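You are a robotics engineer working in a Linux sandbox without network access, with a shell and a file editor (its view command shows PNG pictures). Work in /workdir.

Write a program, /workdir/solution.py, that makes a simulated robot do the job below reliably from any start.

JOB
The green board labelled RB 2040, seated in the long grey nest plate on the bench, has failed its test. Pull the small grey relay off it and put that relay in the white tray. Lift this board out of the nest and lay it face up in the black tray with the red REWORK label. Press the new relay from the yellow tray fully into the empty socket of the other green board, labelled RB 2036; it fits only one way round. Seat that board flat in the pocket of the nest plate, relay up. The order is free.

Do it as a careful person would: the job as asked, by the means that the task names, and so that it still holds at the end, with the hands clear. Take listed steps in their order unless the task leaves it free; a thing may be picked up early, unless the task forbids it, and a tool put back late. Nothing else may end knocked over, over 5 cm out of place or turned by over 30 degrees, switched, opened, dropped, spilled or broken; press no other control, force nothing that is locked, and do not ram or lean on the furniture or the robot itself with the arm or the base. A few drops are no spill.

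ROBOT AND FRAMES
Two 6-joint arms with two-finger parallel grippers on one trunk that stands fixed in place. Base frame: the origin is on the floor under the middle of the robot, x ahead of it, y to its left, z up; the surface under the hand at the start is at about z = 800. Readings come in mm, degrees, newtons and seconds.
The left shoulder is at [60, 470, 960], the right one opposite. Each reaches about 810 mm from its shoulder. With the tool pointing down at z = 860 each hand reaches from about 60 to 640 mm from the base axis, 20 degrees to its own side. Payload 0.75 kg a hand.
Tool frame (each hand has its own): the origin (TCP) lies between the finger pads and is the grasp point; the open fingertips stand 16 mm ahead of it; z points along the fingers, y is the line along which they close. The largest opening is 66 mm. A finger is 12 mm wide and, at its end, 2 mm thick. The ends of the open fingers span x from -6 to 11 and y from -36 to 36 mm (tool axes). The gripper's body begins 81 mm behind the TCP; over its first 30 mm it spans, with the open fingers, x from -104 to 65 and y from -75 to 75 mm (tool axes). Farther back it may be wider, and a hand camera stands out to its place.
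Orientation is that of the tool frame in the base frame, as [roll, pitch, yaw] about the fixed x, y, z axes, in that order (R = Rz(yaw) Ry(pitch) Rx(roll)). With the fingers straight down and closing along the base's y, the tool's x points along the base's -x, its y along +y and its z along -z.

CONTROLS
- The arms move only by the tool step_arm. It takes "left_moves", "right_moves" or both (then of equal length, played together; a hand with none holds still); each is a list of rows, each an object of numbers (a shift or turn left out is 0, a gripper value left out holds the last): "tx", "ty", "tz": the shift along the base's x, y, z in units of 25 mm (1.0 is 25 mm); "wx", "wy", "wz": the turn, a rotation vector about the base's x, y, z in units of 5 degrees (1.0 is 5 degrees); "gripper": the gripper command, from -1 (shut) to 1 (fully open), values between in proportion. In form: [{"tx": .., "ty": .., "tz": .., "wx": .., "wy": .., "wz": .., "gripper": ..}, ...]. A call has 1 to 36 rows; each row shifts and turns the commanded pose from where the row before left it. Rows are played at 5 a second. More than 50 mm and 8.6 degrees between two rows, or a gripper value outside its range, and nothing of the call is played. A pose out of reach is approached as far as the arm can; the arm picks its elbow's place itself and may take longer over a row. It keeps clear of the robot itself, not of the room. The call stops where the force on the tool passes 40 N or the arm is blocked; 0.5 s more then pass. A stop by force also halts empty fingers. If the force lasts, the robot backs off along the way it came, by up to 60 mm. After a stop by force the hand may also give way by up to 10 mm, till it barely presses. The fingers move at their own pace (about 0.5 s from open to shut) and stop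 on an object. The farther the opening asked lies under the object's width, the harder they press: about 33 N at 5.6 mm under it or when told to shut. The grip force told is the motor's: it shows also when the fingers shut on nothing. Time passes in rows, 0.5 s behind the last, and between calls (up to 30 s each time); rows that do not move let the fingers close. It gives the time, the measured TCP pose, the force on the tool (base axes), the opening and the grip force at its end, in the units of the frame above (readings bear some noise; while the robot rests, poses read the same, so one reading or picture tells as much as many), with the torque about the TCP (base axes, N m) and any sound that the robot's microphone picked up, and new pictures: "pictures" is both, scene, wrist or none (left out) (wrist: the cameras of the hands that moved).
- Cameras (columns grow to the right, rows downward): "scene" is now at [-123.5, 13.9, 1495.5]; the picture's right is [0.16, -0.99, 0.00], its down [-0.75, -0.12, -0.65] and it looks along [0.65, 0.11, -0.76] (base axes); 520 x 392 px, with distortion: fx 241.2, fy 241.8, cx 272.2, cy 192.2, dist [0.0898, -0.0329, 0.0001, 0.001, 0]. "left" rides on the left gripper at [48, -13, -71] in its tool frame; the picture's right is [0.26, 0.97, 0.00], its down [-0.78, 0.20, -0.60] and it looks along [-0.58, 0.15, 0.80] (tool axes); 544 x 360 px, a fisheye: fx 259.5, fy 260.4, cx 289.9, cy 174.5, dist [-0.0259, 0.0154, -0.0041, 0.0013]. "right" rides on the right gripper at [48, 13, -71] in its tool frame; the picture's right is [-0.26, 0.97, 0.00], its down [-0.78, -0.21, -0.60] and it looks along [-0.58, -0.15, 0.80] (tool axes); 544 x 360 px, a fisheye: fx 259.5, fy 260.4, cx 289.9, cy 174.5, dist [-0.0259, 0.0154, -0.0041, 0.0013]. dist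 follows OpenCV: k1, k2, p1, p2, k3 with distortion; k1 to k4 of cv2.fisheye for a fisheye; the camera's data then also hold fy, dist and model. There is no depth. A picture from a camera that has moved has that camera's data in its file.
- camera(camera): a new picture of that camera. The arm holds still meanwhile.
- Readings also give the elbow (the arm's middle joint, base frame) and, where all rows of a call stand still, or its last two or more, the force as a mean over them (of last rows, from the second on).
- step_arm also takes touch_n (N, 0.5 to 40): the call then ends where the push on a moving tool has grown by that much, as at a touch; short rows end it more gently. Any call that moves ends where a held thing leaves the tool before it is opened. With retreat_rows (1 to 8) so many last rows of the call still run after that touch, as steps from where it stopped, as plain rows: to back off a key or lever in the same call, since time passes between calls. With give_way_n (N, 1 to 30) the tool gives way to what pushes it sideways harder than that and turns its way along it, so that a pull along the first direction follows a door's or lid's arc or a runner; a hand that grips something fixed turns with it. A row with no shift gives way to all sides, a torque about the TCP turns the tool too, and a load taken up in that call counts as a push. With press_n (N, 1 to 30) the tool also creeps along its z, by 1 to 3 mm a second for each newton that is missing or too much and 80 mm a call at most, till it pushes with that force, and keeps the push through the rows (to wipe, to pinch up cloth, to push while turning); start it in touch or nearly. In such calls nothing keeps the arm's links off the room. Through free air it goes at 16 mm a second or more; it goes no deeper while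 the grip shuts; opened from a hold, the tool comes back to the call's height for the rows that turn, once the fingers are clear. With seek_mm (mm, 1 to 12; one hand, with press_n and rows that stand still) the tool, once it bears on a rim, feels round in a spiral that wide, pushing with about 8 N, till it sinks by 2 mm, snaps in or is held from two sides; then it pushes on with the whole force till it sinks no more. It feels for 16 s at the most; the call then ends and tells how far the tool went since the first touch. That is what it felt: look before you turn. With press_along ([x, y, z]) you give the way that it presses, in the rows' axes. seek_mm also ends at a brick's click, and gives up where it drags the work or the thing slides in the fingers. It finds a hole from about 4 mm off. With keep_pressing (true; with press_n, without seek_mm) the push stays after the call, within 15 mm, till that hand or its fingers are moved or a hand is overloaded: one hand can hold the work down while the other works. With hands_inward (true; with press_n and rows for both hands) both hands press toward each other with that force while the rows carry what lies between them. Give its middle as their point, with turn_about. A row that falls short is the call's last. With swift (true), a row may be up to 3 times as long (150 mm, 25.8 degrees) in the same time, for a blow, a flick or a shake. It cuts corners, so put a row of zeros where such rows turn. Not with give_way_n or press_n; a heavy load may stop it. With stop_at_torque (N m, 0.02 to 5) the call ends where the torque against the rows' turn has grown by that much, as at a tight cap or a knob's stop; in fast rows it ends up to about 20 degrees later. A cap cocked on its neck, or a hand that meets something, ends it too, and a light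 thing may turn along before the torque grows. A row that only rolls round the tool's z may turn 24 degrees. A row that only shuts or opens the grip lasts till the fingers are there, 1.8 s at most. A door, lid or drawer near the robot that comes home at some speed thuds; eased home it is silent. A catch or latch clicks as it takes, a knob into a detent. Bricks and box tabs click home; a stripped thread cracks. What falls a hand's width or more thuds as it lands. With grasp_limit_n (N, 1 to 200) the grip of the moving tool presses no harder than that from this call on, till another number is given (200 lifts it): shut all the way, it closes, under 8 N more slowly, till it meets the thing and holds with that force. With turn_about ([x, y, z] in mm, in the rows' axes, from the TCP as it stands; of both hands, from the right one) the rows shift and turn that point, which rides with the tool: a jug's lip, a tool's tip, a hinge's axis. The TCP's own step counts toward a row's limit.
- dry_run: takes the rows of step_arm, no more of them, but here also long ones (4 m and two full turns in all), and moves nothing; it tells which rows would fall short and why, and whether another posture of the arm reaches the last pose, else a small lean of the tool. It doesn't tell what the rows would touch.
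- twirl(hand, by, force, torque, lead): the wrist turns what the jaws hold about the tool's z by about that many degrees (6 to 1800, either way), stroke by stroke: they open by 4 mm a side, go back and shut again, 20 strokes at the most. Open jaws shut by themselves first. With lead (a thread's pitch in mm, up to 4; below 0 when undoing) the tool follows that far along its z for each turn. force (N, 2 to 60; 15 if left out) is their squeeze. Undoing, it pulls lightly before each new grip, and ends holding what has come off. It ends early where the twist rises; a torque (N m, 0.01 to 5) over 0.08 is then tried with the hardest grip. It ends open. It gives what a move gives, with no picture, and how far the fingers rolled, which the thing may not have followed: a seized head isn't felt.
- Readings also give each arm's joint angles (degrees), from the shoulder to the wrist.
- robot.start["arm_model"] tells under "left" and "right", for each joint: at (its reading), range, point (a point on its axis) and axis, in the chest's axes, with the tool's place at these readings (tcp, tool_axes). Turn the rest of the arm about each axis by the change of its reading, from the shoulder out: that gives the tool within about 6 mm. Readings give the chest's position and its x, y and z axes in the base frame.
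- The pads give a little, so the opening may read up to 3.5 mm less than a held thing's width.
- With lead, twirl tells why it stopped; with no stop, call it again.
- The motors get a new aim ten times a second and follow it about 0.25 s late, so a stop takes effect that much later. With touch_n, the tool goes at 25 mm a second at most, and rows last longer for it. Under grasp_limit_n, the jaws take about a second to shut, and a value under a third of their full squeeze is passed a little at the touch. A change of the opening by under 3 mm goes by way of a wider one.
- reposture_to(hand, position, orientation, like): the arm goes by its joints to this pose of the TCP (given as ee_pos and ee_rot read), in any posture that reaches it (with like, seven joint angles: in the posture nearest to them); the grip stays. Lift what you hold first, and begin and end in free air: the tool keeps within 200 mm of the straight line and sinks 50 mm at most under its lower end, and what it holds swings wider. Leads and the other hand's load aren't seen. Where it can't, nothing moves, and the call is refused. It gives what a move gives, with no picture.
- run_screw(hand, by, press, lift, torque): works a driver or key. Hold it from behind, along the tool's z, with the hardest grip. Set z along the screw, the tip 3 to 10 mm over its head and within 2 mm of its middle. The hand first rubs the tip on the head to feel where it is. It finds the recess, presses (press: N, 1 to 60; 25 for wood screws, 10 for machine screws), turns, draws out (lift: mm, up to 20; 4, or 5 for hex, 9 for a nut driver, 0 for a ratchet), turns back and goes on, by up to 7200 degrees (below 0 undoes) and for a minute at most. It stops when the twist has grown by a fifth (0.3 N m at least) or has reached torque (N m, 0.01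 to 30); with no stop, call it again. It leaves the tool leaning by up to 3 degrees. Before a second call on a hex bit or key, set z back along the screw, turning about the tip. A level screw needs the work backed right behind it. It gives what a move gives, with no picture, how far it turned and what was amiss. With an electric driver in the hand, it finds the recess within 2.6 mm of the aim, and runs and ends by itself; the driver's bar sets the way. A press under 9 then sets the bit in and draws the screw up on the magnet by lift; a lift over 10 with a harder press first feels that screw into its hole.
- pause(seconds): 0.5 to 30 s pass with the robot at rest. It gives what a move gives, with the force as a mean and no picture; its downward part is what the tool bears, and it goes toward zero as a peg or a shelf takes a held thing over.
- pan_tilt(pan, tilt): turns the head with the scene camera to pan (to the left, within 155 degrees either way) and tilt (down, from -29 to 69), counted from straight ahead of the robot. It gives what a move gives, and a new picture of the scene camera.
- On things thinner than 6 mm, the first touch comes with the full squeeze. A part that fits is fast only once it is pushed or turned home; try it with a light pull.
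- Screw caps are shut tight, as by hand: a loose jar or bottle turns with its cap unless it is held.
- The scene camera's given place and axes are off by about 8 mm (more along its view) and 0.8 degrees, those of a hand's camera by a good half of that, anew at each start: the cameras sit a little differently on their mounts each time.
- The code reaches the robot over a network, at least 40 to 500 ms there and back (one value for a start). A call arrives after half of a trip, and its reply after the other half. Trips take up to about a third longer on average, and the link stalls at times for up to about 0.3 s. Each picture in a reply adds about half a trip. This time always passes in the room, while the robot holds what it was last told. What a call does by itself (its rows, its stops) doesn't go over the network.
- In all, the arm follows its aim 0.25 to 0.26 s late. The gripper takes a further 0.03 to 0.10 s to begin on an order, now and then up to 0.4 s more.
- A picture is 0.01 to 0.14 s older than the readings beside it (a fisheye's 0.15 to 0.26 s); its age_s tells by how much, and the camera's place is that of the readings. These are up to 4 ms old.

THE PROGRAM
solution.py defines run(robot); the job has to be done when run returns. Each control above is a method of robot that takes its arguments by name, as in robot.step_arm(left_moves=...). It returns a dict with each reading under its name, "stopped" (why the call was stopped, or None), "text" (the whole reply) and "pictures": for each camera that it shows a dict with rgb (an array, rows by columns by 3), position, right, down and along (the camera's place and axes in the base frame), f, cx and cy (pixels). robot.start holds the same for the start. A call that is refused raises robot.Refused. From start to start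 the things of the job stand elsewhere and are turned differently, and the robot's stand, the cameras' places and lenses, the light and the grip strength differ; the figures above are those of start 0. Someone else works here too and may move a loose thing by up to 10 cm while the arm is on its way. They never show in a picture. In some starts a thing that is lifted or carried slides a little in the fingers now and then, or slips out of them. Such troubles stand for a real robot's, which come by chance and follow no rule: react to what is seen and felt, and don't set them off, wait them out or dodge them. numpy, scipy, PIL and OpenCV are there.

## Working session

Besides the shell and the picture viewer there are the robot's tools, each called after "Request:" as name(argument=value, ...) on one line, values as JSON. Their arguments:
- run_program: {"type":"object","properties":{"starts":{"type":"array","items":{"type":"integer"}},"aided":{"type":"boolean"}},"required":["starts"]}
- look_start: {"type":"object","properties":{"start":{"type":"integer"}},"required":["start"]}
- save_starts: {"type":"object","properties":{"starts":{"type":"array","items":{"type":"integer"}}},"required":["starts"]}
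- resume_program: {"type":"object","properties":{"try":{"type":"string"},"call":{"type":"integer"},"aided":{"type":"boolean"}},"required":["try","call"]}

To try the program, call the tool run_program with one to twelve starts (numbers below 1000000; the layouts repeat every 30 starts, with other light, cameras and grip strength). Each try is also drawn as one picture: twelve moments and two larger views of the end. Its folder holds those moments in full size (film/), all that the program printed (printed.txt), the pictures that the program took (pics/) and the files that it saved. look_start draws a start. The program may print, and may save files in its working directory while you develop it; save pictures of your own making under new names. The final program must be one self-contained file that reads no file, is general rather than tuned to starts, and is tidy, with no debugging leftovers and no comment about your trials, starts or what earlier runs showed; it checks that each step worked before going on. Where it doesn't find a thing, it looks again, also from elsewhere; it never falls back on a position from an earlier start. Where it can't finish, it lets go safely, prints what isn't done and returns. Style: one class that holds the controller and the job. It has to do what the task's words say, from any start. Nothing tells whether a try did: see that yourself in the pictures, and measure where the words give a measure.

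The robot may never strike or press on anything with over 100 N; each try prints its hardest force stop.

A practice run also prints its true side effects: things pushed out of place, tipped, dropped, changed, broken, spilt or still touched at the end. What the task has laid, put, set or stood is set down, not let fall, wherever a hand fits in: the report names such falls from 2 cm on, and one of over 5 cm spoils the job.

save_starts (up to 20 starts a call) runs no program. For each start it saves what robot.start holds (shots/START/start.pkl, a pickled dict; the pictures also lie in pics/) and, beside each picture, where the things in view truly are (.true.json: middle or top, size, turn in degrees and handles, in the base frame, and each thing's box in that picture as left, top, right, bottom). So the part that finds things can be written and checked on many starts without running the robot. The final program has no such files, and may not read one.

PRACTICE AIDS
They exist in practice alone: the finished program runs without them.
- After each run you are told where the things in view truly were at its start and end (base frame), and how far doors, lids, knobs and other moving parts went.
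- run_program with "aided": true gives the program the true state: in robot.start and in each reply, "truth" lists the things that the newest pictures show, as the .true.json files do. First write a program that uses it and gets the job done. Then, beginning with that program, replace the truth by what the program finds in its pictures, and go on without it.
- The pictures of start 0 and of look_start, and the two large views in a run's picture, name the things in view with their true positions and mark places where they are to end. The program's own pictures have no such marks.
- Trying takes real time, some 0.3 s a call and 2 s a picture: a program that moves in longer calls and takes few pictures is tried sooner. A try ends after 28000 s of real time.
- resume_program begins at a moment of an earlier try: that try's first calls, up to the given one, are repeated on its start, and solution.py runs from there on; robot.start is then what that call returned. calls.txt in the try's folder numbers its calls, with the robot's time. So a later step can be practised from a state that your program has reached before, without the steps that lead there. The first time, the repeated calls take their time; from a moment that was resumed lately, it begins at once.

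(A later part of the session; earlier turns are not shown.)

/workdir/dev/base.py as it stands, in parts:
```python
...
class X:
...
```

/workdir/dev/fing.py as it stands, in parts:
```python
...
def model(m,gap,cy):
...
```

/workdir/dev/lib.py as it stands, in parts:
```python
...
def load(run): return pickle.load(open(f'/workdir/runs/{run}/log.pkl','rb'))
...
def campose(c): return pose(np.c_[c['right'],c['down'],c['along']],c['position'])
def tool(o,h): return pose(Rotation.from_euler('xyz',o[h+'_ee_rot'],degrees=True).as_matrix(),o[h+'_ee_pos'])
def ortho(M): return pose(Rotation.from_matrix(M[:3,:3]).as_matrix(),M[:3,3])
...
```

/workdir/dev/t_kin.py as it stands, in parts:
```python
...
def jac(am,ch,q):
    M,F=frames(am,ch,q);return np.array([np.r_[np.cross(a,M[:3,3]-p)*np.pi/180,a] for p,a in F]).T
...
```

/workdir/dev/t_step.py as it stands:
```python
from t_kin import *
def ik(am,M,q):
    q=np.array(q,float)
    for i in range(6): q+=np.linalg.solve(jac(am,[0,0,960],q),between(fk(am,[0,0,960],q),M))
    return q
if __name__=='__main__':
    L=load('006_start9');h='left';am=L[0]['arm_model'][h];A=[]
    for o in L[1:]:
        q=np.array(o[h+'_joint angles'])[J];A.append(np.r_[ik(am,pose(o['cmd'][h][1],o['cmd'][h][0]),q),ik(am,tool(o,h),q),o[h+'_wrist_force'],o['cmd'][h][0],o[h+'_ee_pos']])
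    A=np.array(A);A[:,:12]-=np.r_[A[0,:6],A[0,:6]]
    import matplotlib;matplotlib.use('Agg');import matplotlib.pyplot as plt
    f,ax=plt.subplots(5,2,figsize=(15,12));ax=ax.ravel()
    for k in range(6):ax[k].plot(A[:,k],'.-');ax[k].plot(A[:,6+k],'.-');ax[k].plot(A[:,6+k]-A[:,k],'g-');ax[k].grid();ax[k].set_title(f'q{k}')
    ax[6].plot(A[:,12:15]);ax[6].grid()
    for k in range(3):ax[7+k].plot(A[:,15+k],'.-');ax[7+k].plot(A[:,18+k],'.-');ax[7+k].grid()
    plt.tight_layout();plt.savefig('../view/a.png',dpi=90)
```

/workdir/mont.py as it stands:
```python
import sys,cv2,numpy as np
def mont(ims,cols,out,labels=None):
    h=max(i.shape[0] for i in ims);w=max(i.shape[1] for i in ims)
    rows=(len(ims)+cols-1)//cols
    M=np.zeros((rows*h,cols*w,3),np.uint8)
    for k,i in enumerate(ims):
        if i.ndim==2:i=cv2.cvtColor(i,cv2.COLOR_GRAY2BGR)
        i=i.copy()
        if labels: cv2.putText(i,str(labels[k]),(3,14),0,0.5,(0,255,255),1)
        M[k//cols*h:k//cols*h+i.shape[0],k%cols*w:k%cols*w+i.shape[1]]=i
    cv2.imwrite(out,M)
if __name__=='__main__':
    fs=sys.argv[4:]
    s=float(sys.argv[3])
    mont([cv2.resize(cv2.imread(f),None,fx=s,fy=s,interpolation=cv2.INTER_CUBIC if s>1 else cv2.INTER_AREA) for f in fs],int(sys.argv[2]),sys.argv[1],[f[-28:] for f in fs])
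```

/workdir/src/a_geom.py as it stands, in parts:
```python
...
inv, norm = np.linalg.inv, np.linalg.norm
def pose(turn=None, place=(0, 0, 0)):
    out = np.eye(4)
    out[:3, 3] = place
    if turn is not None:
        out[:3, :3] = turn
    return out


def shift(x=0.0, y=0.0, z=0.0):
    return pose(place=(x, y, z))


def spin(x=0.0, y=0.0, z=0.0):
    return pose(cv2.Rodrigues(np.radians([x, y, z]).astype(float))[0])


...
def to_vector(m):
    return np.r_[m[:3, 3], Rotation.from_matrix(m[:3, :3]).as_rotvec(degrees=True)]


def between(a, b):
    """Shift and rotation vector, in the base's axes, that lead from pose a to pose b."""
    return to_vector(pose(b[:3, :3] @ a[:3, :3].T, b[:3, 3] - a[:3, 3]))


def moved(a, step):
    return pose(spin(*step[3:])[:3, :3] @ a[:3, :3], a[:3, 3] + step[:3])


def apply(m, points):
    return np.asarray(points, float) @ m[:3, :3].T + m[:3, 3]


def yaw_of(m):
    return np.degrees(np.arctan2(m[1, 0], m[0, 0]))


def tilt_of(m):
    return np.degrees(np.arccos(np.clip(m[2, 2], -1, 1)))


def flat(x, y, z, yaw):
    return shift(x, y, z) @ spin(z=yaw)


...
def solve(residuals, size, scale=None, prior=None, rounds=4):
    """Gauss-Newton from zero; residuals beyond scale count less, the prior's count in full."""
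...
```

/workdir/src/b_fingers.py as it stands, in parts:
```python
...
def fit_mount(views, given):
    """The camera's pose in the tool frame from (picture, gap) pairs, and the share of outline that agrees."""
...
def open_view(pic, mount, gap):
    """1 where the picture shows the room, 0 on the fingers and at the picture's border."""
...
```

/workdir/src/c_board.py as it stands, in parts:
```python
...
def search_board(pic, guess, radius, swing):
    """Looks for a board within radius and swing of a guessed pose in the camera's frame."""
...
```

View /workdir/view/a.png

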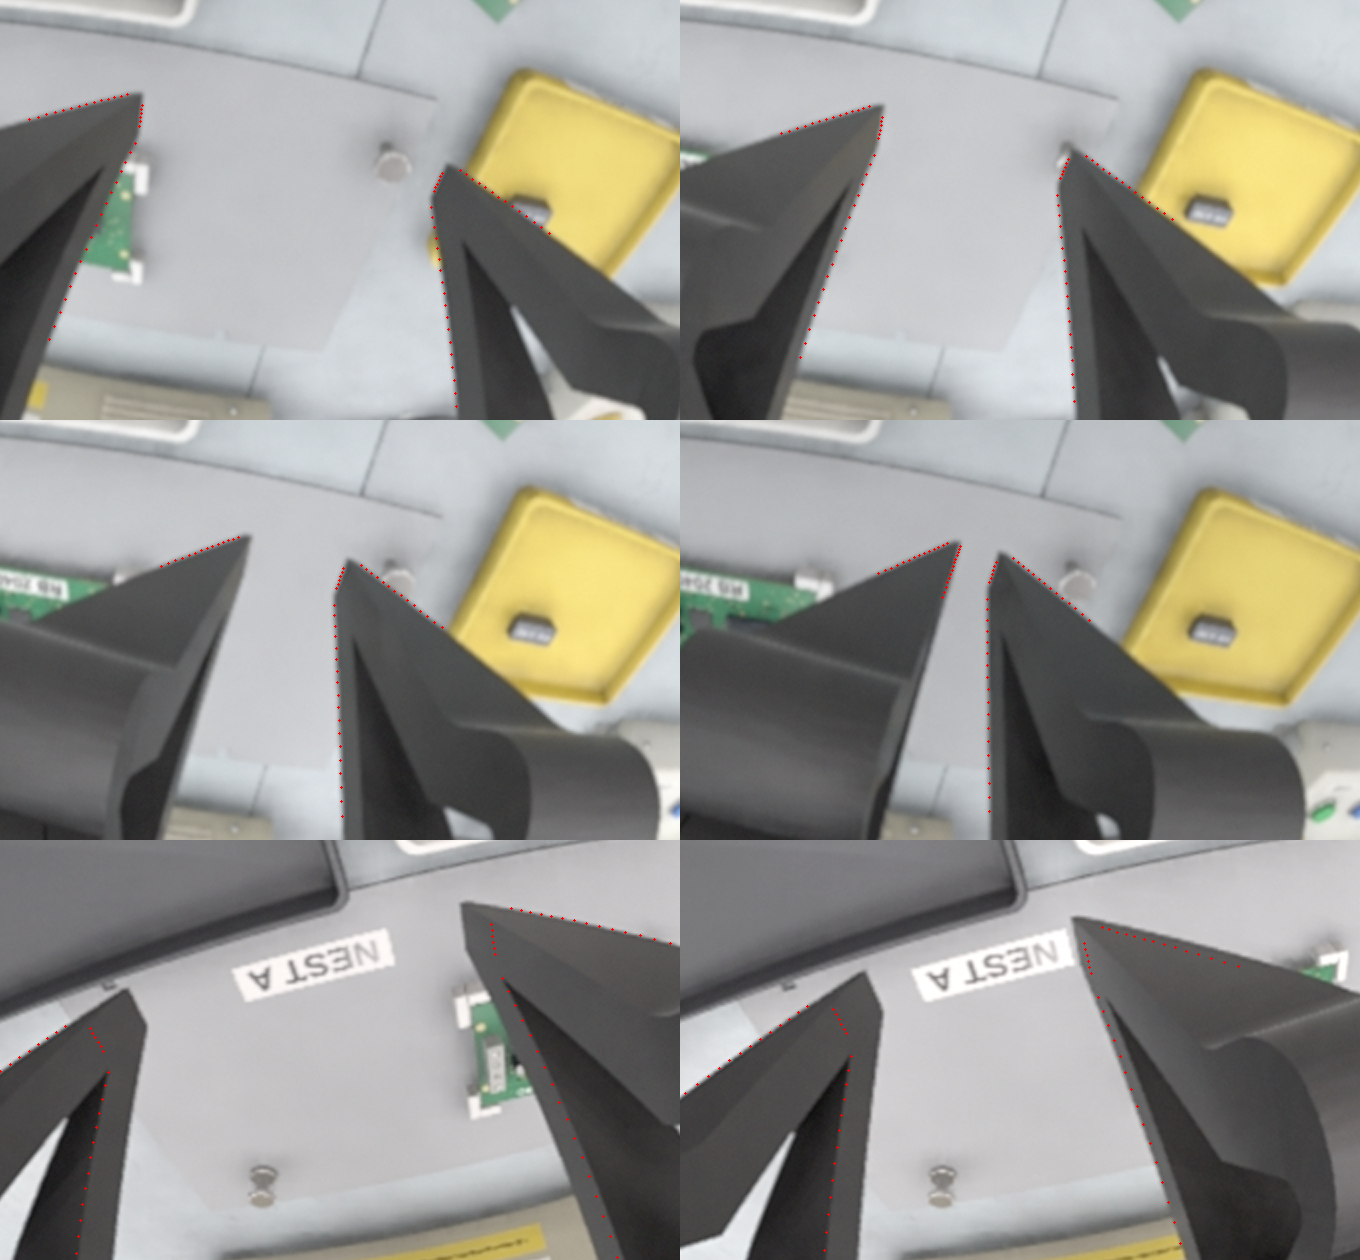

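```bash
cd /workdir/dev; cat >> lib.py <<'E'
def plot(series,title='',W=750,H=230):
    im=np.full((H,W,3),255,np.uint8);lo=min(np.nanmin(s) for s in series);hi=max(np.nanmax(s) for s in series)+1e-6
    st=10**np.floor(np.log10((hi-lo)/2));st*=[1,2,5][int((hi-lo)/st>8)+int((hi-lo)/st>16)]
    Y=lambda v:int(H-10-(v-lo)/(hi-lo)*(H-20));n=max(len(s) for s in series);X=lambda i:int(45+i*(W-50)/n)
    for v in np.arange(np.ceil(lo/st)*st,hi,st):cv2.line(im,(45,Y(v)),(W,Y(v)),(220,220,220));cv2.putText(im,'%g'%round(v,3),(0,Y(v)+4),0,.4,(0,0,0))
    for i in range(0,n,10):cv2.line(im,(X(i),0),(X(i),H),(230,230,230))
    for s,c in zip(series,[(200,0,0),(0,0,220),(0,150,0),(0,150,200),(150,0,150),(0,0,0)]):cv2.polylines(im,[np.array([(X(i),Y(v)) for i,v in enumerate(s)])],False,c,1,cv2.LINE_AA)
    cv2.putText(im,title,(50,14),0,.5,(0,0,0));return im
E
python3 - <<'E'
s=open('t_step.py').read()
s=s[:s.index("    import matplotlib")]+"    mont([plot([A[:,k],A[:,6+k],A[:,6+k]-A[:,k]],f'q{k}') for k in range(6)]+[plot(list(A[:,12:15].T),'F')]+[plot([A[:,15+k],A[:,18+k]],'xyz'[k]) for k in range(3)],2,'../view/a.png')\n"
open('t_step.py','w').write(s)
E
python3 t_step.py
```

```text
(no output)
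```

View /workdir/view/a.png

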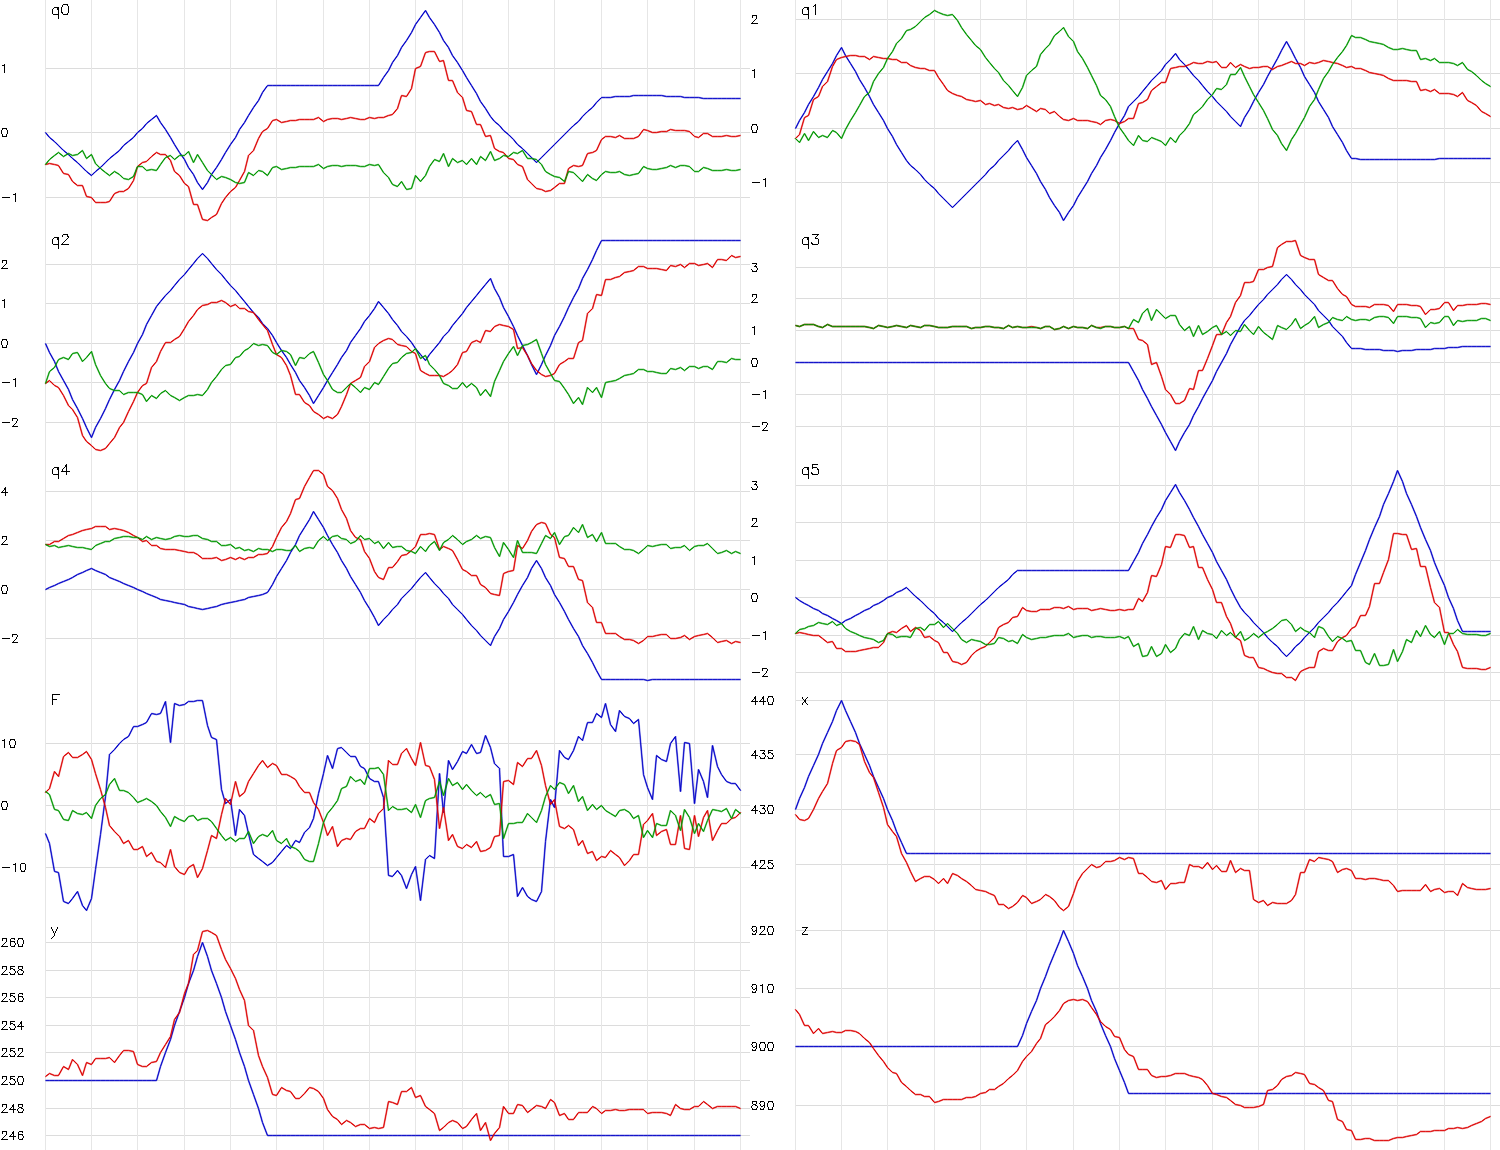

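```bash
cd /workdir/dev; cat > t_kp.py <<'E'
from t_step import *
L=load('006_start9');h='left';am=L[0]['arm_model'][h];E=[];Tq=[]
for o in L[1:]:
    q=np.array(o[h+'_joint angles'])[J];E.append(q-ik(am,pose(o['cmd'][h][1],o['cmd'][h][0]),q))
    j=jac(am,[0,0,960],q);j[:3]*=180/np.pi/1000;Tq.append(j.T@np.r_[o[h+'_wrist_force'],o[h+'_wrist_torque']])
E=np.array(E);Tq=np.array(Tq);ims=[]
for k in range(6):
    p=np.polyfit(E[:,k],Tq[:,k],1);print(k,p,np.std(Tq[:,k]-np.polyval(p,E[:,k])).round(2),Tq[:,k].min().round(2),Tq[:,k].max().round(2));ims.append(plot([Tq[:,k],np.polyval(p,E[:,k])],str(k)))
mont(ims,2,'../view/a.png')
print(np.array([o[h+'_joint angles'] for o in L[120:140]]).T)
L=load('004_start0')
print(np.array([to_vector(inv(tool(o,'left'))@ortho(campose(o['pictures']['left']))) for o in L if 'left' in o.get('pictures',{})]).std(0))
for o in L:
    if o['tag']=='fing':print(o['left_ee_pos'],o['left_ee_rot'],o['pictures']['left']['position'])
E
python3 t_kp.py
```

```text
0 [1.52 0.8 ] 0.26 -0.7 0.78
1 [0.21 0.03] 1.48 -2.59 3.64
2 [7.92 5.29] 1.87 -5.87 6.17
3 [-0.14  0.15] 0.13 -0.36 0.34
4 [-4.27  7.48] 1.75 -3.81 3.48
5 [0.09 0.09] 0.03 -0.1 0.12
[[ 30.5  30.7  30.7  30.7  30.7  30.7  30.7  30.7  30.7  30.7  30.8  30.8  30.8  30.8  30.8  30.8  30.8  30.8  30.8  30.8]
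 [ 20.8  20.7  20.7  20.7  20.7  20.6  20.6  20.6  20.6  20.5  20.5  20.5  20.5  20.4  20.4  20.4  20.4  20.3  20.3  20.3]
 [  0.    0.    0.    0.    0.    0.    0.    0.    0.    0.    0.    0.    0.    0.    0.    0.    0.    0.    0.    0. ]
 [ 95.7  95.8  96.1  96.2  96.2  96.3  96.3  96.4  96.4  96.5  96.5  96.5  96.5  96.4  96.4  96.5  96.5  96.5  96.5  96.5]
 [  2.    1.7   1.7   1.7   1.7   1.7   1.7   1.7   1.7   1.7   1.5   1.7   1.8   1.8   1.8   1.8   1.8   1.5   1.6   1.6]
 [ 64.6  64.5  64.1  64.1  64.1  64.   63.9  63.8  63.8  63.7  63.8  63.9  64.   64.   64.   64.   63.9  63.9  63.9  63.9]
 [-60.3 -60.  -60.  -59.8 -59.7 -59.6 -58.9 -58.9 -58.6 -58.3 -57.6 -57.6 -57.5 -57.5 -57.9 -57.9 -58.4 -58.5 -58.9 -59.4]]
[0.26 0.32 0.2  0.08 0.06 0.04]
[300.1, 159.2, 892.7] [178.9, -0.6, 179.5] [252.8 145.9 963.9]
[300.0, 159.3, 892.9] [178.9, -0.5, -179.9] [252.9 145.6 963.8]
[300.0, 159.2, 892.4] [179.0, -0.4, 179.9] [252.6 145.7 963.3]
[299.9, 159.2, 892.7] [179.0, -0.3, 180.0] [252.5 145.6 963.6]
[299.7, 159.1, 892.9] [179.0, -0.3, 180.0] [252.3 145.5 963.7]
[299.4, 159.0, 893.1] [179.1, -0.4, -180.0] [252.1 145.4 964.2]
```

View /workdir/view/a.png

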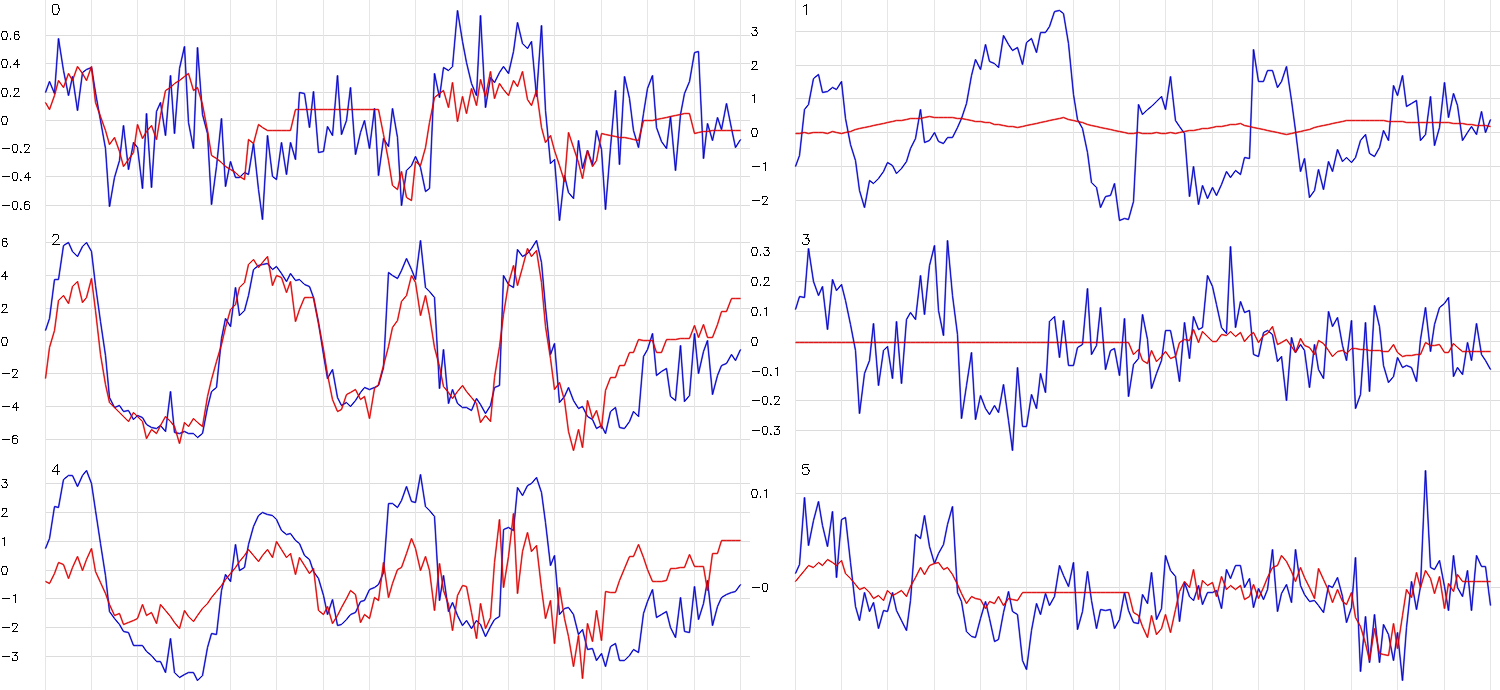

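```bash
cd /workdir; cat > src/d_arm.py <<'E'
# ---------------------------------------------------------------- the arms' kinematics

JOINTS = [0, 1, 3, 4, 5, 6]                              # the readings' third joint is fixed
SLACK = np.array([0.45, 2.4, 1.25, 0.5, 0.45, 0.6])      # usual width of each joint's friction band
DOWN = np.diag([-1.0, 1.0, -1.0, 1.0])                   # fingers down, camera on the robot's side


def arm_chain(model, chest):
    """The axes of an arm in the base frame, at the angles for which the model gives them."""
    axes = np.array(model['axis'], float)[JOINTS]
    points = np.array(model['point'], float)[JOINTS] + chest
    tool = pose(Rotation.from_matrix(np.transpose(model['tool_axes'])).as_matrix(), model['tcp'] + chest)
    return dict(axes=axes / norm(axes, axis=1)[:, None], points=points, tool=tool,
                at=np.array(model['at'])[JOINTS], range=np.array(model['range'])[JOINTS],
                shoulder=points[1], wrist=apply(inv(tool), points[4]))


def forward(chain, angles):
    """The tool's pose, and its shift and turn for one degree of each joint."""
    turn, place, points, axes = np.eye(3), np.zeros(3), [], []
    for axis, point, angle in zip(chain['axes'], chain['points'], np.radians(angles - chain['at'])):
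        points.append(turn @ point + place)
        axes.append(turn @ axis)
        turn = turn @ cv2.Rodrigues(axis * angle)[0]
        place = points[-1] - turn @ point
    tool = pose(turn, place) @ chain['tool']
    return tool, np.c_[np.radians(np.cross(axes, tool[:3, 3] - np.array(points))), axes].T


def inverse(chain, tool, seed):
    """The joint angles nearest to seed that give this pose, or None."""
    angles = np.array(seed, float)
    for _ in range(30):
        now, slopes = forward(chain, angles)
        miss = between(now, tool)
        if abs(miss).max() < 0.005:
            return angles
        step = np.linalg.solve(slopes.T @ slopes + 1e-4 * np.eye(6), slopes.T @ miss)
        angles = angles + step / max(1.0, abs(step).max() / 25)
    return None


def stretch(chain, tool):
    """How far the wrist lies from the shoulder."""
    return norm(apply(tool, chain['wrist']) - chain['shoulder'])


def plan_path(chain, angles, goal, step):
    """Joint angles along a straight, eased move of the fingertips to goal; None if there is none."""
    start = forward(chain, angles)[0] @ shift(*TIP)
    goal = goal @ shift(*TIP)
    change = goal[:3, :3] @ start[:3, :3].T
    swing = np.degrees(np.arctan2(change[1, 0] - change[0, 1], change[0, 0] + change[1, 1]))
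    for yaw in (swing, swing - np.copysign(360, swing)):
        rest = between(start, moved(goal, np.r_[0, 0, 0, 0, 0, -yaw]))
        count = int(np.ceil(1.5 * max(norm(rest[:3]) / step, (abs(yaw) + norm(rest[3:])) / 6.5, 0.5)))
        path = [angles]
        for t in np.arange(1, count + 1) / count:
            t = t * t * (3 - 2 * t)
            tool = moved(moved(start, t * rest), np.r_[0, 0, 0, 0, 0, t * yaw]) @ shift(*-TIP)
            there = inverse(chain, tool, path[-1])
            if there is None or (there < chain['range'][:, 0] + 2).any() or (there > chain['range'][:, 1] - 2).any():
                break
            path.append(there)
        else:
            return np.array(path)
    return None


def hand_at(point, yaw=0.0, pitch=0.0, roll=0.0):
    """The tool's pose with its fingertips at point; the camera looks toward yaw, pitch leans the hand away from it."""
    return shift(*point) @ spin(z=yaw) @ spin(x=roll) @ spin(y=pitch) @ DOWN @ shift(*-TIP)


E
cat > src/m_ctrl.py <<'E'
HANDS = ('left', 'right')
WIDE = 66.0


class Trouble(Exception):
    """A step did not work."""


class RelayJob:
    """Drives both arms and does the job."""

    def __init__(self, robot):
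        self.robot = robot
        self.now = dict(robot.start)
        chest = np.array(self.now['chest position'], float)
        self.chain = {h: arm_chain(self.now['arm_model'][h], chest) for h in HANDS}
        self.limits = {h: self.chain[h]['range'].copy() for h in HANDS}
        self.read = {h: self.reading(h) for h in HANDS}
        self.command = dict(self.read)
        self.band = {h: np.array([-SLACK / 2, SLACK / 2]) for h in HANDS}
        self.offsets = {h: np.zeros(6) for h in HANDS}
        self.sightings = {h: [] for h in HANDS}
        self.given = {h: [] for h in HANDS}
        self.mount = {}
        self.setup()

    # ------------------------------------------------------------ where the hands are

    def reading(self, hand):
        turn = Rotation.from_euler('xyz', self.now[hand + '_ee_rot'], degrees=True).as_matrix()
        return pose(turn, self.now[hand + '_ee_pos'])

    def gap(self, hand):
        return self.now[hand + '_finger_gap']

    def motor_angles(self, hand):
        angles = np.array(self.now[hand + '_joint angles'], float)[JOINTS]
        finer = inverse(self.chain[hand], self.read[hand], angles)
        return angles if finer is None else finer

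    def angles(self, hand):
        return self.motor_angles(hand) + self.offsets[hand]

    def tool(self, hand):
        """The tool's true pose, as far as it is known."""
        return forward(self.chain[hand], self.angles(hand))[0]

    def tips(self, hand):
        return apply(self.tool(hand), TIP)

    def calibrate(self, hand):
        """Fits the joints' offsets so that the boards that this hand saw lie flat, low and still."""
        chain, sightings = self.chain[hand], self.sightings[hand]
        groups = np.array([s['group'] for s in sightings])
        spread = np.array([s['spread'] for s in sightings])[:, None] * [0.8, 0.8, 0.8, 0.4, 0.4, 0.15]

        def misses(change):
            boards = [forward(chain, s['angles'] + self.offsets[hand] + change)[0] @ s['board'] for s in sightings]
            miss = np.array([between(s['about'], b) for s, b in zip(sightings, boards)])
            for group in set(groups):
                miss[groups == group] -= miss[groups == group].mean(0) * [0.95, 0.95, 0, 0, 0, 1]
            miss[:, 2] -= 0.9 * miss[:, 2].mean()
            return (miss / spread).ravel()

        def prior(change):
            return (self.offsets[hand] + change) / [0.8, 0.6, 0.9, 2.5, 1.5, 3.0] / 3

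        self.offsets[hand] = self.offsets[hand] + solve(misses, 6, 3.0, prior, 5)
        chain['range'] = self.limits[hand] + self.offsets[hand][:, None]

    # ------------------------------------------------------------ moving

    def send(self, hand, commands, opening=None, **options):
        """Plays commanded poses as rows; gives the reason if the robot stopped them."""
        rows, last = [], self.command[hand]
        for command in commands:
            step = between(last, command)
            parts = int(max(norm(step[:3]) / 48, norm(step[3:]) / 8.3)) + 1
            values = np.r_[step[:3] / 25, step[3:] / 5] / parts
            rows += [dict(zip(('tx', 'ty', 'tz', 'wx', 'wy', 'wz'), values.tolist())) for _ in range(parts)]
            last = command
        if opening is not None:
            rows[0]['gripper'] = float(np.clip(2 * opening / WIDE - 1, -1, 1))
        self.command[hand] = last
        for first in range(0, len(rows), 36):
            self.now = self.robot.step_arm(**{hand + '_moves': rows[first:first + 36]}, **options)
            self.read = {h: self.reading(h) for h in HANDS}
            if self.now['stopped']:
                self.command[hand] = self.read[hand]
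                return self.now['stopped']
        return None

    def follow(self, hand, path, opening=None, **options):
        """Follows joint angles, leading each joint by its friction band, and learns the bands on the way."""
        path = path - self.offsets[hand]
        low, high = self.band[hand]
        middle, half = (low + high) / 2, (high - low) / 2
        ways = np.clip(np.diff(path, axis=0) / 0.02, -1, 1)
        if len(ways) > 2:
            ways[-1] = np.clip((path[-1] - path[-3]) / 0.03, -1, 1)
        aims = [path[0] - middle + 0.9 * half * ways[0]] + list(path[1:] - middle + half * ways)
        aims += [aims[-1], aims[-1], path[-1] - middle + 0.25 * half * ways[-1]]
        stopped = self.send(hand, [forward(self.chain[hand], a)[0] for a in aims], opening, **options)
        if not stopped:
            miss = np.clip(self.motor_angles(hand) - path[-1], -1.5, 1.5)
            far = abs(path[-1] - path[0]).max() > 6
            low = low + 0.8 * miss * (far | (ways[-1] > 0.5))
            high = high + 0.8 * miss * (far | (ways[-1] < -0.5))
            width = np.clip(high - low, 0.5 * SLACK, 1.8 * SLACK)
            self.band[hand] = np.where(ways[-1] > 0, [low, low + width], [high - width, high])
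        return stopped

    def move(self, hand, goal, step=36.0, opening=None, **options):
        path = plan_path(self.chain[hand], self.angles(hand), goal, step)
        if path is None:
            raise Trouble(f'the {hand} hand cannot reach {np.round(goal[:3, 3])}')
        return self.follow(hand, path, opening, **options)

    def miss(self, hand, goal):
        """How far the fingertips are from where goal puts them; a degree counts as half a millimetre."""
        step = between(self.tool(hand) @ shift(*TIP), goal @ shift(*TIP))
        return max(norm(step[:3]), 0.5 * norm(step[3:]))

    def settle(self, hand, goal, within=0.8, tries=5, **options):
        for _ in range(tries):
            self.move(hand, goal, **options)
            if self.miss(hand, goal) < within:
                return True
        return False

    def set_fingers(self, hand, opening, **options):
        return self.send(hand, [self.command[hand]] * 2, opening, **options)

    # ------------------------------------------------------------ looking

    def picture(self, hand):
        """A picture of the hand's camera, with the camera's true pose and the part not hidden by the fingers."""
        pic = dict(self.robot.camera(camera=hand)['pictures'][hand])
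        camera = given_pose(pic)
        self.given[hand].append(inv(self.reading(hand)) @ camera)
        self.read[hand] = camera @ inv(mean_pose(self.given[hand]))
        if hand in self.mount:
            pic['open'] = open_view(pic, self.mount[hand], self.gap(hand))
            pic['pose'] = self.tool(hand) @ self.mount[hand]
        return pic

E
cat >> src/a_geom.py <<'E'
def given_pose(pic):
    axes = np.c_[pic['right'], pic['down'], pic['along']]
    return pose(Rotation.from_matrix(axes).as_matrix(), pic['position'])


def mean_pose(poses):
    poses = np.array(poses)
    return pose(Rotation.from_matrix(poses[:, :3, :3]).mean().as_matrix(), poses[:, :3, 3].mean(0))


E
cat > dev/logwrap.py <<'E'


import pickle, traceback
np.set_printoptions(precision=2,suppress=True,linewidth=200)
class Logged:
    def __init__(s,robot):
        s.r=robot;s.start=robot.start;s.Refused=robot.Refused;s.log=[dict(robot.start,fn='start')];s.truth={};s.job=None;s.take(robot.start);s.out=open('dbg.txt','w')
    def take(s,o):
        for t in o.get('truth') or []:
            s.truth[t['name']]=t
        s.relays=[t for t in o.get('truth') or [] if t['name']=='plug-in relay']
    def say(s,*a):
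        print(len(s.log)-1,*a,file=s.out);s.out.flush()
    def __getattr__(s,name):
        f=getattr(s.r,name)
        def g(**kw):
            o=f(**kw);s.take(o)
            d=dict(o,fn=name,kw=kw,stack=[f.name for f in traceback.extract_stack()[-9:-1]])
            if s.job is not None: d['state']=pickle.loads(pickle.dumps({k:getattr(s.job,k,None) for k in('command','offsets','mount','band','held','boards','bench')}))
            s.log.append(d)
            if o.get('stopped'): s.say('STOP',o['stopped'],d['stack'][-4:])
            for k in o:
                if 'sound' in k or 'hear' in k or 'short' in k or 'note' in k: s.say('NOTE',k,o[k])
            return o
        return g
    def save(s): pickle.dump(s.log,open('log.pkl','wb'));s.out.close()
E
cat > dev/e5.py <<'E'
    def setup(self): pass
    def cal(self,h):
        pic=self.picture(h);self.mount[h],q=fit_mount([(pic,self.gap(h))],mean_pose(self.given[h]));self.robot.say('mount',q)
    def see(self,h,B,group=None,rad=25):
        pic=self.picture(h);S,n=search_board(pic,inv(pic['pose'])@B,rad,10)
        if group and n>=14:
            self.sightings[h].append(dict(group=group[0],about=group[1],spread=1,angles=self.motor_angles(h),board=self.mount[h]@S));self.calibrate(h)
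        W=self.tool(h)@self.mount[h]@S;self.robot.say('see',n,W[:3,3],'yaw %.2f tilt %.2f'%(yaw_of(W),tilt_of(W)),self.offsets[h]);return W
E
cat > dev/e5r.py <<'E'
def run(robot):
    r=Logged(robot);j=RelayJob(r);r.job=j;h='left'
    try:
        t=r.truth['relay board'];B0=B=flat(*t['centre'][:2],811.6,90)
        j.move('right',hand_at([330,-300,1000]))
        j.move(h,B@hand_at([30,50,110],-90));j.cal(h)
        for p,y,pt,ro in (([10,0,60],-90,-10,0),([10,0,50],-180,10,10),([15,0,45],-180,-20,0)):
            j.move(h,B@hand_at(p,y,pt,ro));B=j.see(h,B,(1,B0))
        rng=np.random.default_rng(0)
        for i in range(6):
            G=hand_at(np.array([18,4,22])+rng.uniform(-2,2,3),180)
            for k in range(4):
                j.move(h,B@G);m=j.miss(h,B@G);B=j.see(h,B,rad=6)
                r.say(i,k,'miss %.2f'%m,'true',between(G@shift(*TIP),inv(B)@j.tool(h)@shift(*TIP)),'w',j.band[h][1]-j.band[h][0])
        G=hand_at([18,4,20],180);j.settle(h,B@G,opening=24);B=j.see(h,B,rad=6)
        G=hand_at([18,4,8],180);j.settle(h,B@G,step=5);B=j.see(h,B,rad=6)
        r.say('at',between(G@shift(*TIP),inv(B)@j.tool(h)@shift(*TIP)))
        j.set_fingers(h,0);j.picture(h);r.say('gap',j.gap(h),j.now['left_gripper_force'])
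        for z in (12,20,40):
            j.move(h,B@hand_at([18,4,z],180),step=5);j.picture(h);r.say(z,j.tips(h),j.gap(h),j.now['left_wrist_force'],r.truth['relay board'],r.relays)
        r.camera(camera='scene')
    finally: r.save()
E
cat src/[a-m]_*.py dev/e5.py dev/logwrap.py dev/e5r.py > solution.py; python3 -m py_compile solution.py
```

```text
(no output)
```

Request:
run_program(starts=[4], aided=true)

```text
start 4: the program ran to its end; ended at 100 s after 75 calls; force stops 0; side effects: board/cap is still touched; picture: runs/007_start4/film.png
truly, at the start (base frame, mm): relay board middle [500.0, 193.0, 816.0], turned 90.0 degrees; plug-in relay middle [496.0, 211.0, 820.0], turned 90.0 degrees; weighing tray middle [294.0, 241.0, 817.0], turned -126.0 degrees; rework tray top [330.0, -27.0, 804.0], turned 90.0 degrees; empty-socket board middle [290.0, 445.0, 806.0], turned 7.0 degrees; grey nest pocket top [500.0, 193.0, 809.0], turned 90.0 degrees; rework tray middle [330.0, -27.0, 811.0], turned 90.0 degrees; relay tray middle [430.0, 473.0, 809.0], turned 90.0 degrees; plug-in relay middle [445.0, 448.0, 810.0], turned 90.0 degrees; start button middle [555.0, 497.0, 860.0], slid to -0.0 (shut 0.0, open 4.0); reset button middle [555.0, 555.0, 860.0], slid to -0.0 (shut 0.0, open 4.0); emergency stop button middle [620.0, 505.0, 878.0], slid to 0.0 (shut 0.0, open 8.0); mode dial middle [580.0, 630.0, 864.0], turned to 0.0 degrees (shut 0.0, open 120.0); nest plate middle [500.0, 163.0, 812.0], turned 90.0 degrees; tester power switch middle [580.0, 698.0, 864.0], turned to 60.0 degrees (shut 0.0, open 60.0)
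truly, at the end (base frame, mm): relay board middle [500.0, 193.0, 846.0], turned 90.0 degrees; plug-in relay middle [496.0, 211.0, 850.0], turned 90.0 degrees; weighing tray middle [294.0, 241.0, 817.0], turned -126.0 degrees; rework tray top [330.0, -27.0, 804.0], turned 90.0 degrees; empty-socket board middle [290.0, 445.0, 806.0], turned 7.0 degrees; grey nest pocket top [500.0, 193.0, 809.0], turned 90.0 degrees; grey nest probes middle [498.0, 193.0, 808.0], slid to -0.0 (shut 0.0, open 2.0); nest plate middle [500.0, 163.0, 812.0], turned 90.0 degrees; relay tray middle [430.0, 473.0, 809.0], turned 90.0 degrees; rework tray middle [330.0, -27.0, 811.0], turned 90.0 degrees; lid valve lever middle [552.0, -495.0, 896.0], turned to -25.0 degrees (shut -25.0, open 25.0); outer clamp bar middle [824.0, 217.0, 917.0], turned to 0.0 degrees (shut 0.0, open 88.0); outer toggle clamp middle [835.0, 245.0, 952.0], turned to -0.0 degrees (shut 0.0, open 58.0); acrylic lid middle [807.0, 25.0, 932.0], turned to -0.0 degrees (shut 0.0, open 80.0); rubber stamp middle [850.0, 450.0, 839.0], turned -100.0 degrees; tool drawer middle [408.0, -460.0, 617.0], slid to 0.0 (shut 0.0, open 380.0)
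truly, parts that move: start button slides from 0 (shut) to 4 (open) mm: -0 at the start, -0 to -0 on the way, -0 at the end; reset button slides from 0 (shut) to 4 (open) mm: -0 at the start, -0 to -0 on the way, -0 at the end; emergency stop button slides from 0 (shut) to 8 (open) mm: 0 at the start, 0 to 0 on the way, 0 at the end; mode dial turns from 0 (shut) to 120 (open) degrees: 0 at the start, 0 to 0 on the way, 0 at the end; tester power switch turns from 0 (shut) to 60 (open) degrees: 60 at the start, 60 to 60 on the way, 60 at the end; lid valve lever turns from -25 (shut) to 25 (open) degrees: -25 at the start, -25 to -25 on the way, -25 at the end; outer clamp bar turns from 0 (shut) to 88 (open) degrees: 0 at the start, 0 to 0 on the way, 0 at the end; outer toggle clamp turns from 0 (shut) to 58 (open) degrees: -0 at the start, -0 to -0 on the way, -0 at the end
```

```bash
cd /workdir; D=$(ls -d runs/* | tail -1); echo $D; head -4 $D/dbg.txt; grep -v " see " $D/dbg.txt
```

```text
runs/007_start4
3 mount 0.9047619047619048
5 see 33 [504.12 199.71 812.79] yaw 87.94 tilt 0.10 [ 0.18  0.   -0.05 -2.7  -0.28 -0.58]
7 see 35 [504.33 198.94 812.58] yaw 89.14 tilt 0.20 [ 0.33  0.04 -0.04 -3.03 -0.24  0.9 ]
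9 see 34 [503.33 198.37 811.59] yaw 89.96 tilt 0.11 [ 0.43  0.11 -0.07 -3.02 -0.09  1.8 ]
3 mount 0.9047619047619048
11 0 0 miss 4.62 true [-2.76 -3.29  1.38 -0.71 -0.    0.16] w [0.45 2.4  1.25 0.5  0.45 0.6 ]
13 0 1 miss 0.74 true [ 0.49 -0.5  -0.77 -0.19  0.26  0.12] w [0.36 2.32 1.02 0.37 0.72 0.49]
15 0 2 miss 1.18 true [-0.04 -0.65  1.18  0.02 -0.13  0.13] w [0.33 2.39 0.96 0.28 0.6  0.36]
17 0 3 miss 1.83 true [-0.63 -1.93  0.75 -0.27  0.26  0.08] w [0.23 2.38 1.06 0.25 0.43 0.3 ]
19 1 0 miss 1.43 true [ 1.15  0.47  0.84 -0.13  0.1   0.07] w [0.27 2.17 0.79 0.25 0.47 0.3 ]
21 1 1 miss 1.23 true [ 0.15  0.63  0.68  0.21 -0.13 -0.18] w [0.23 2.3  0.9  0.28 0.39 0.41]
23 1 2 miss 1.56 true [ 0.91 -1.18  0.34 -0.34 -0.02  0.05] w [0.22 2.3  0.95 0.28 0.32 0.46]
25 1 3 miss 1.26 true [ 0.33  0.25 -0.93  0.43 -0.23 -0.25] w [0.23 2.17 0.89 0.27 0.22 0.32]
27 2 0 miss 0.49 true [-0.17 -0.07 -0.22 -0.05 -0.09 -0.04] w [0.22 2.26 1.   0.27 0.28 0.34]
29 2 1 miss 0.97 true [-0.65  0.04  0.9  -0.12  0.24 -0.09] w [0.26 2.05 0.74 0.25 0.28 0.34]
31 2 2 miss 2.48 true [ 1.27 -1.48  1.6  -0.34 -0.04 -0.09] w [0.26 2.22 0.81 0.25 0.27 0.5 ]
33 2 3 miss 0.68 true [-0.11 -0.23  0.78 -0.2   0.3   0.34] w [0.32 2.3  0.86 0.25 0.28 0.39]
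35 3 0 miss 1.01 true [ 0.39  0.14 -0.74  0.05 -0.06 -0.07] w [0.29 2.31 0.7  0.25 0.23 0.35]
37 3 1 miss 1.81 true [-1.53 -0.39  0.99 -0.13  0.22 -0.09] w [0.25 2.32 0.62 0.25 0.23 0.39]
39 3 2 miss 2.16 true [ 1.2   1.18 -1.07  0.31 -0.43  0.2 ] w [0.27 2.29 0.62 0.25 0.23 0.3 ]
41 3 3 miss 0.85 true [-0.52 -0.46  0.14 -0.13  0.09 -0.24] w [0.29 2.28 0.64 0.27 0.22 0.3 ]
43 4 0 miss 1.57 true [-0.08  1.19 -1.15  0.16  0.02  0.08] w [0.3  2.24 0.74 0.35 0.23 0.3 ]
45 4 1 miss 0.79 true [ 0.34 -0.24  0.61  0.08 -0.1   0.13] w [0.27 2.24 0.62 0.31 0.23 0.4 ]
47 4 2 miss 2.08 true [-1.62 -1.33  0.9  -0.24  0.32 -0.23] w [0.27 2.19 0.72 0.25 0.23 0.3 ]
49 4 3 miss 0.74 true [-0.   -0.32  0.78 -0.06 -0.04  0.03] w [0.25 2.15 0.75 0.25 0.23 0.3 ]
51 5 0 miss 1.54 true [-0.54 -0.49 -1.55  0.03  0.02 -0.11] w [0.23 2.26 0.71 0.3  0.23 0.31]
53 5 1 miss 2.01 true [ 1.16 -0.09 -1.87 -0.16 -0.18  0.25] w [0.23 2.37 0.65 0.25 0.34 0.3 ]
55 5 2 miss 2.27 true [ 1.08  1.66 -0.77  0.48 -0.25 -0.07] w [0.24 2.37 0.82 0.26 0.23 0.3 ]
57 5 3 miss 1.31 true [-1.09  0.03  1.25 -0.09  0.08 -0.11] w [0.23 2.3  0.77 0.29 0.24 0.35]
66 at [-0.18 -0.52  0.75 -0.36  0.11 -0.04]
68 gap 11.2 32.7
70 12 [498.54 216.6  824.69] 11.2 [-9.1, 5.3, -4.6] {'name': 'relay board', 'centre': [500.0, 193.0, 820.0], 'size': [100.0, 70.0, 12.0], 'yaw': 90.0, 'tilt': 1, 'foot_top_z': [813.0, 826.0]} [{'name': 'plug-in relay', 'centre': [496.0, 211.0, 824.0], 'size': [28.0, 12.0, 12.0], 'yaw': 90.0, 'tilt': 1, 'foot_top_z': [818.0, 830.0]}, {'name': 'plug-in relay', 'centre': [445.0, 448.0, 810.0], 'size': [28.0, 12.0, 12.0], 'yaw': 90.0, 'tilt': 0, 'foot_top_z': [804.0, 816.0]}]
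72 20 [499.46 216.3  830.81] 11.2 [1.0, -2.2, -4.3] {'name': 'relay board', 'centre': [501.0, 193.0, 826.0], 'size': [100.0, 70.0, 12.0], 'yaw': 90.0, 'tilt': 1, 'foot_top_z': [819.0, 832.0]} [{'name': 'plug-in relay', 'centre': [497.0, 211.0, 830.0], 'size': [28.0, 12.0, 12.0], 'yaw': 90.0, 'tilt': 1, 'foot_top_z': [824.0, 836.0]}, {'name': 'plug-in relay', 'centre': [445.0, 448.0, 810.0], 'size': [28.0, 12.0, 12.0], 'yaw': 90.0, 'tilt': 0, 'foot_top_z': [804.0, 816.0]}]
74 40 [498.42 216.53 850.74] 11.2 [-8.2, 4.1, -5.6] {'name': 'relay board', 'centre': [499.0, 193.0, 846.0], 'size': [100.0, 70.0, 12.0], 'yaw': 90.0, 'tilt': 1, 'foot_top_z': [839.0, 852.0]} [{'name': 'plug-in relay', 'centre': [496.0, 211.0, 849.0], 'size': [28.0, 12.0, 12.0], 'yaw': 90.0, 'tilt': 1, 'foot_top_z': [843.0, 856.0]}, {'name': 'plug-in relay', 'centre': [445.0, 448.0, 810.0], 'size': [28.0, 12.0, 12.0], 'yaw': 90.0, 'tilt': 0, 'foot_top_z': [804.0, 816.0]}]
```

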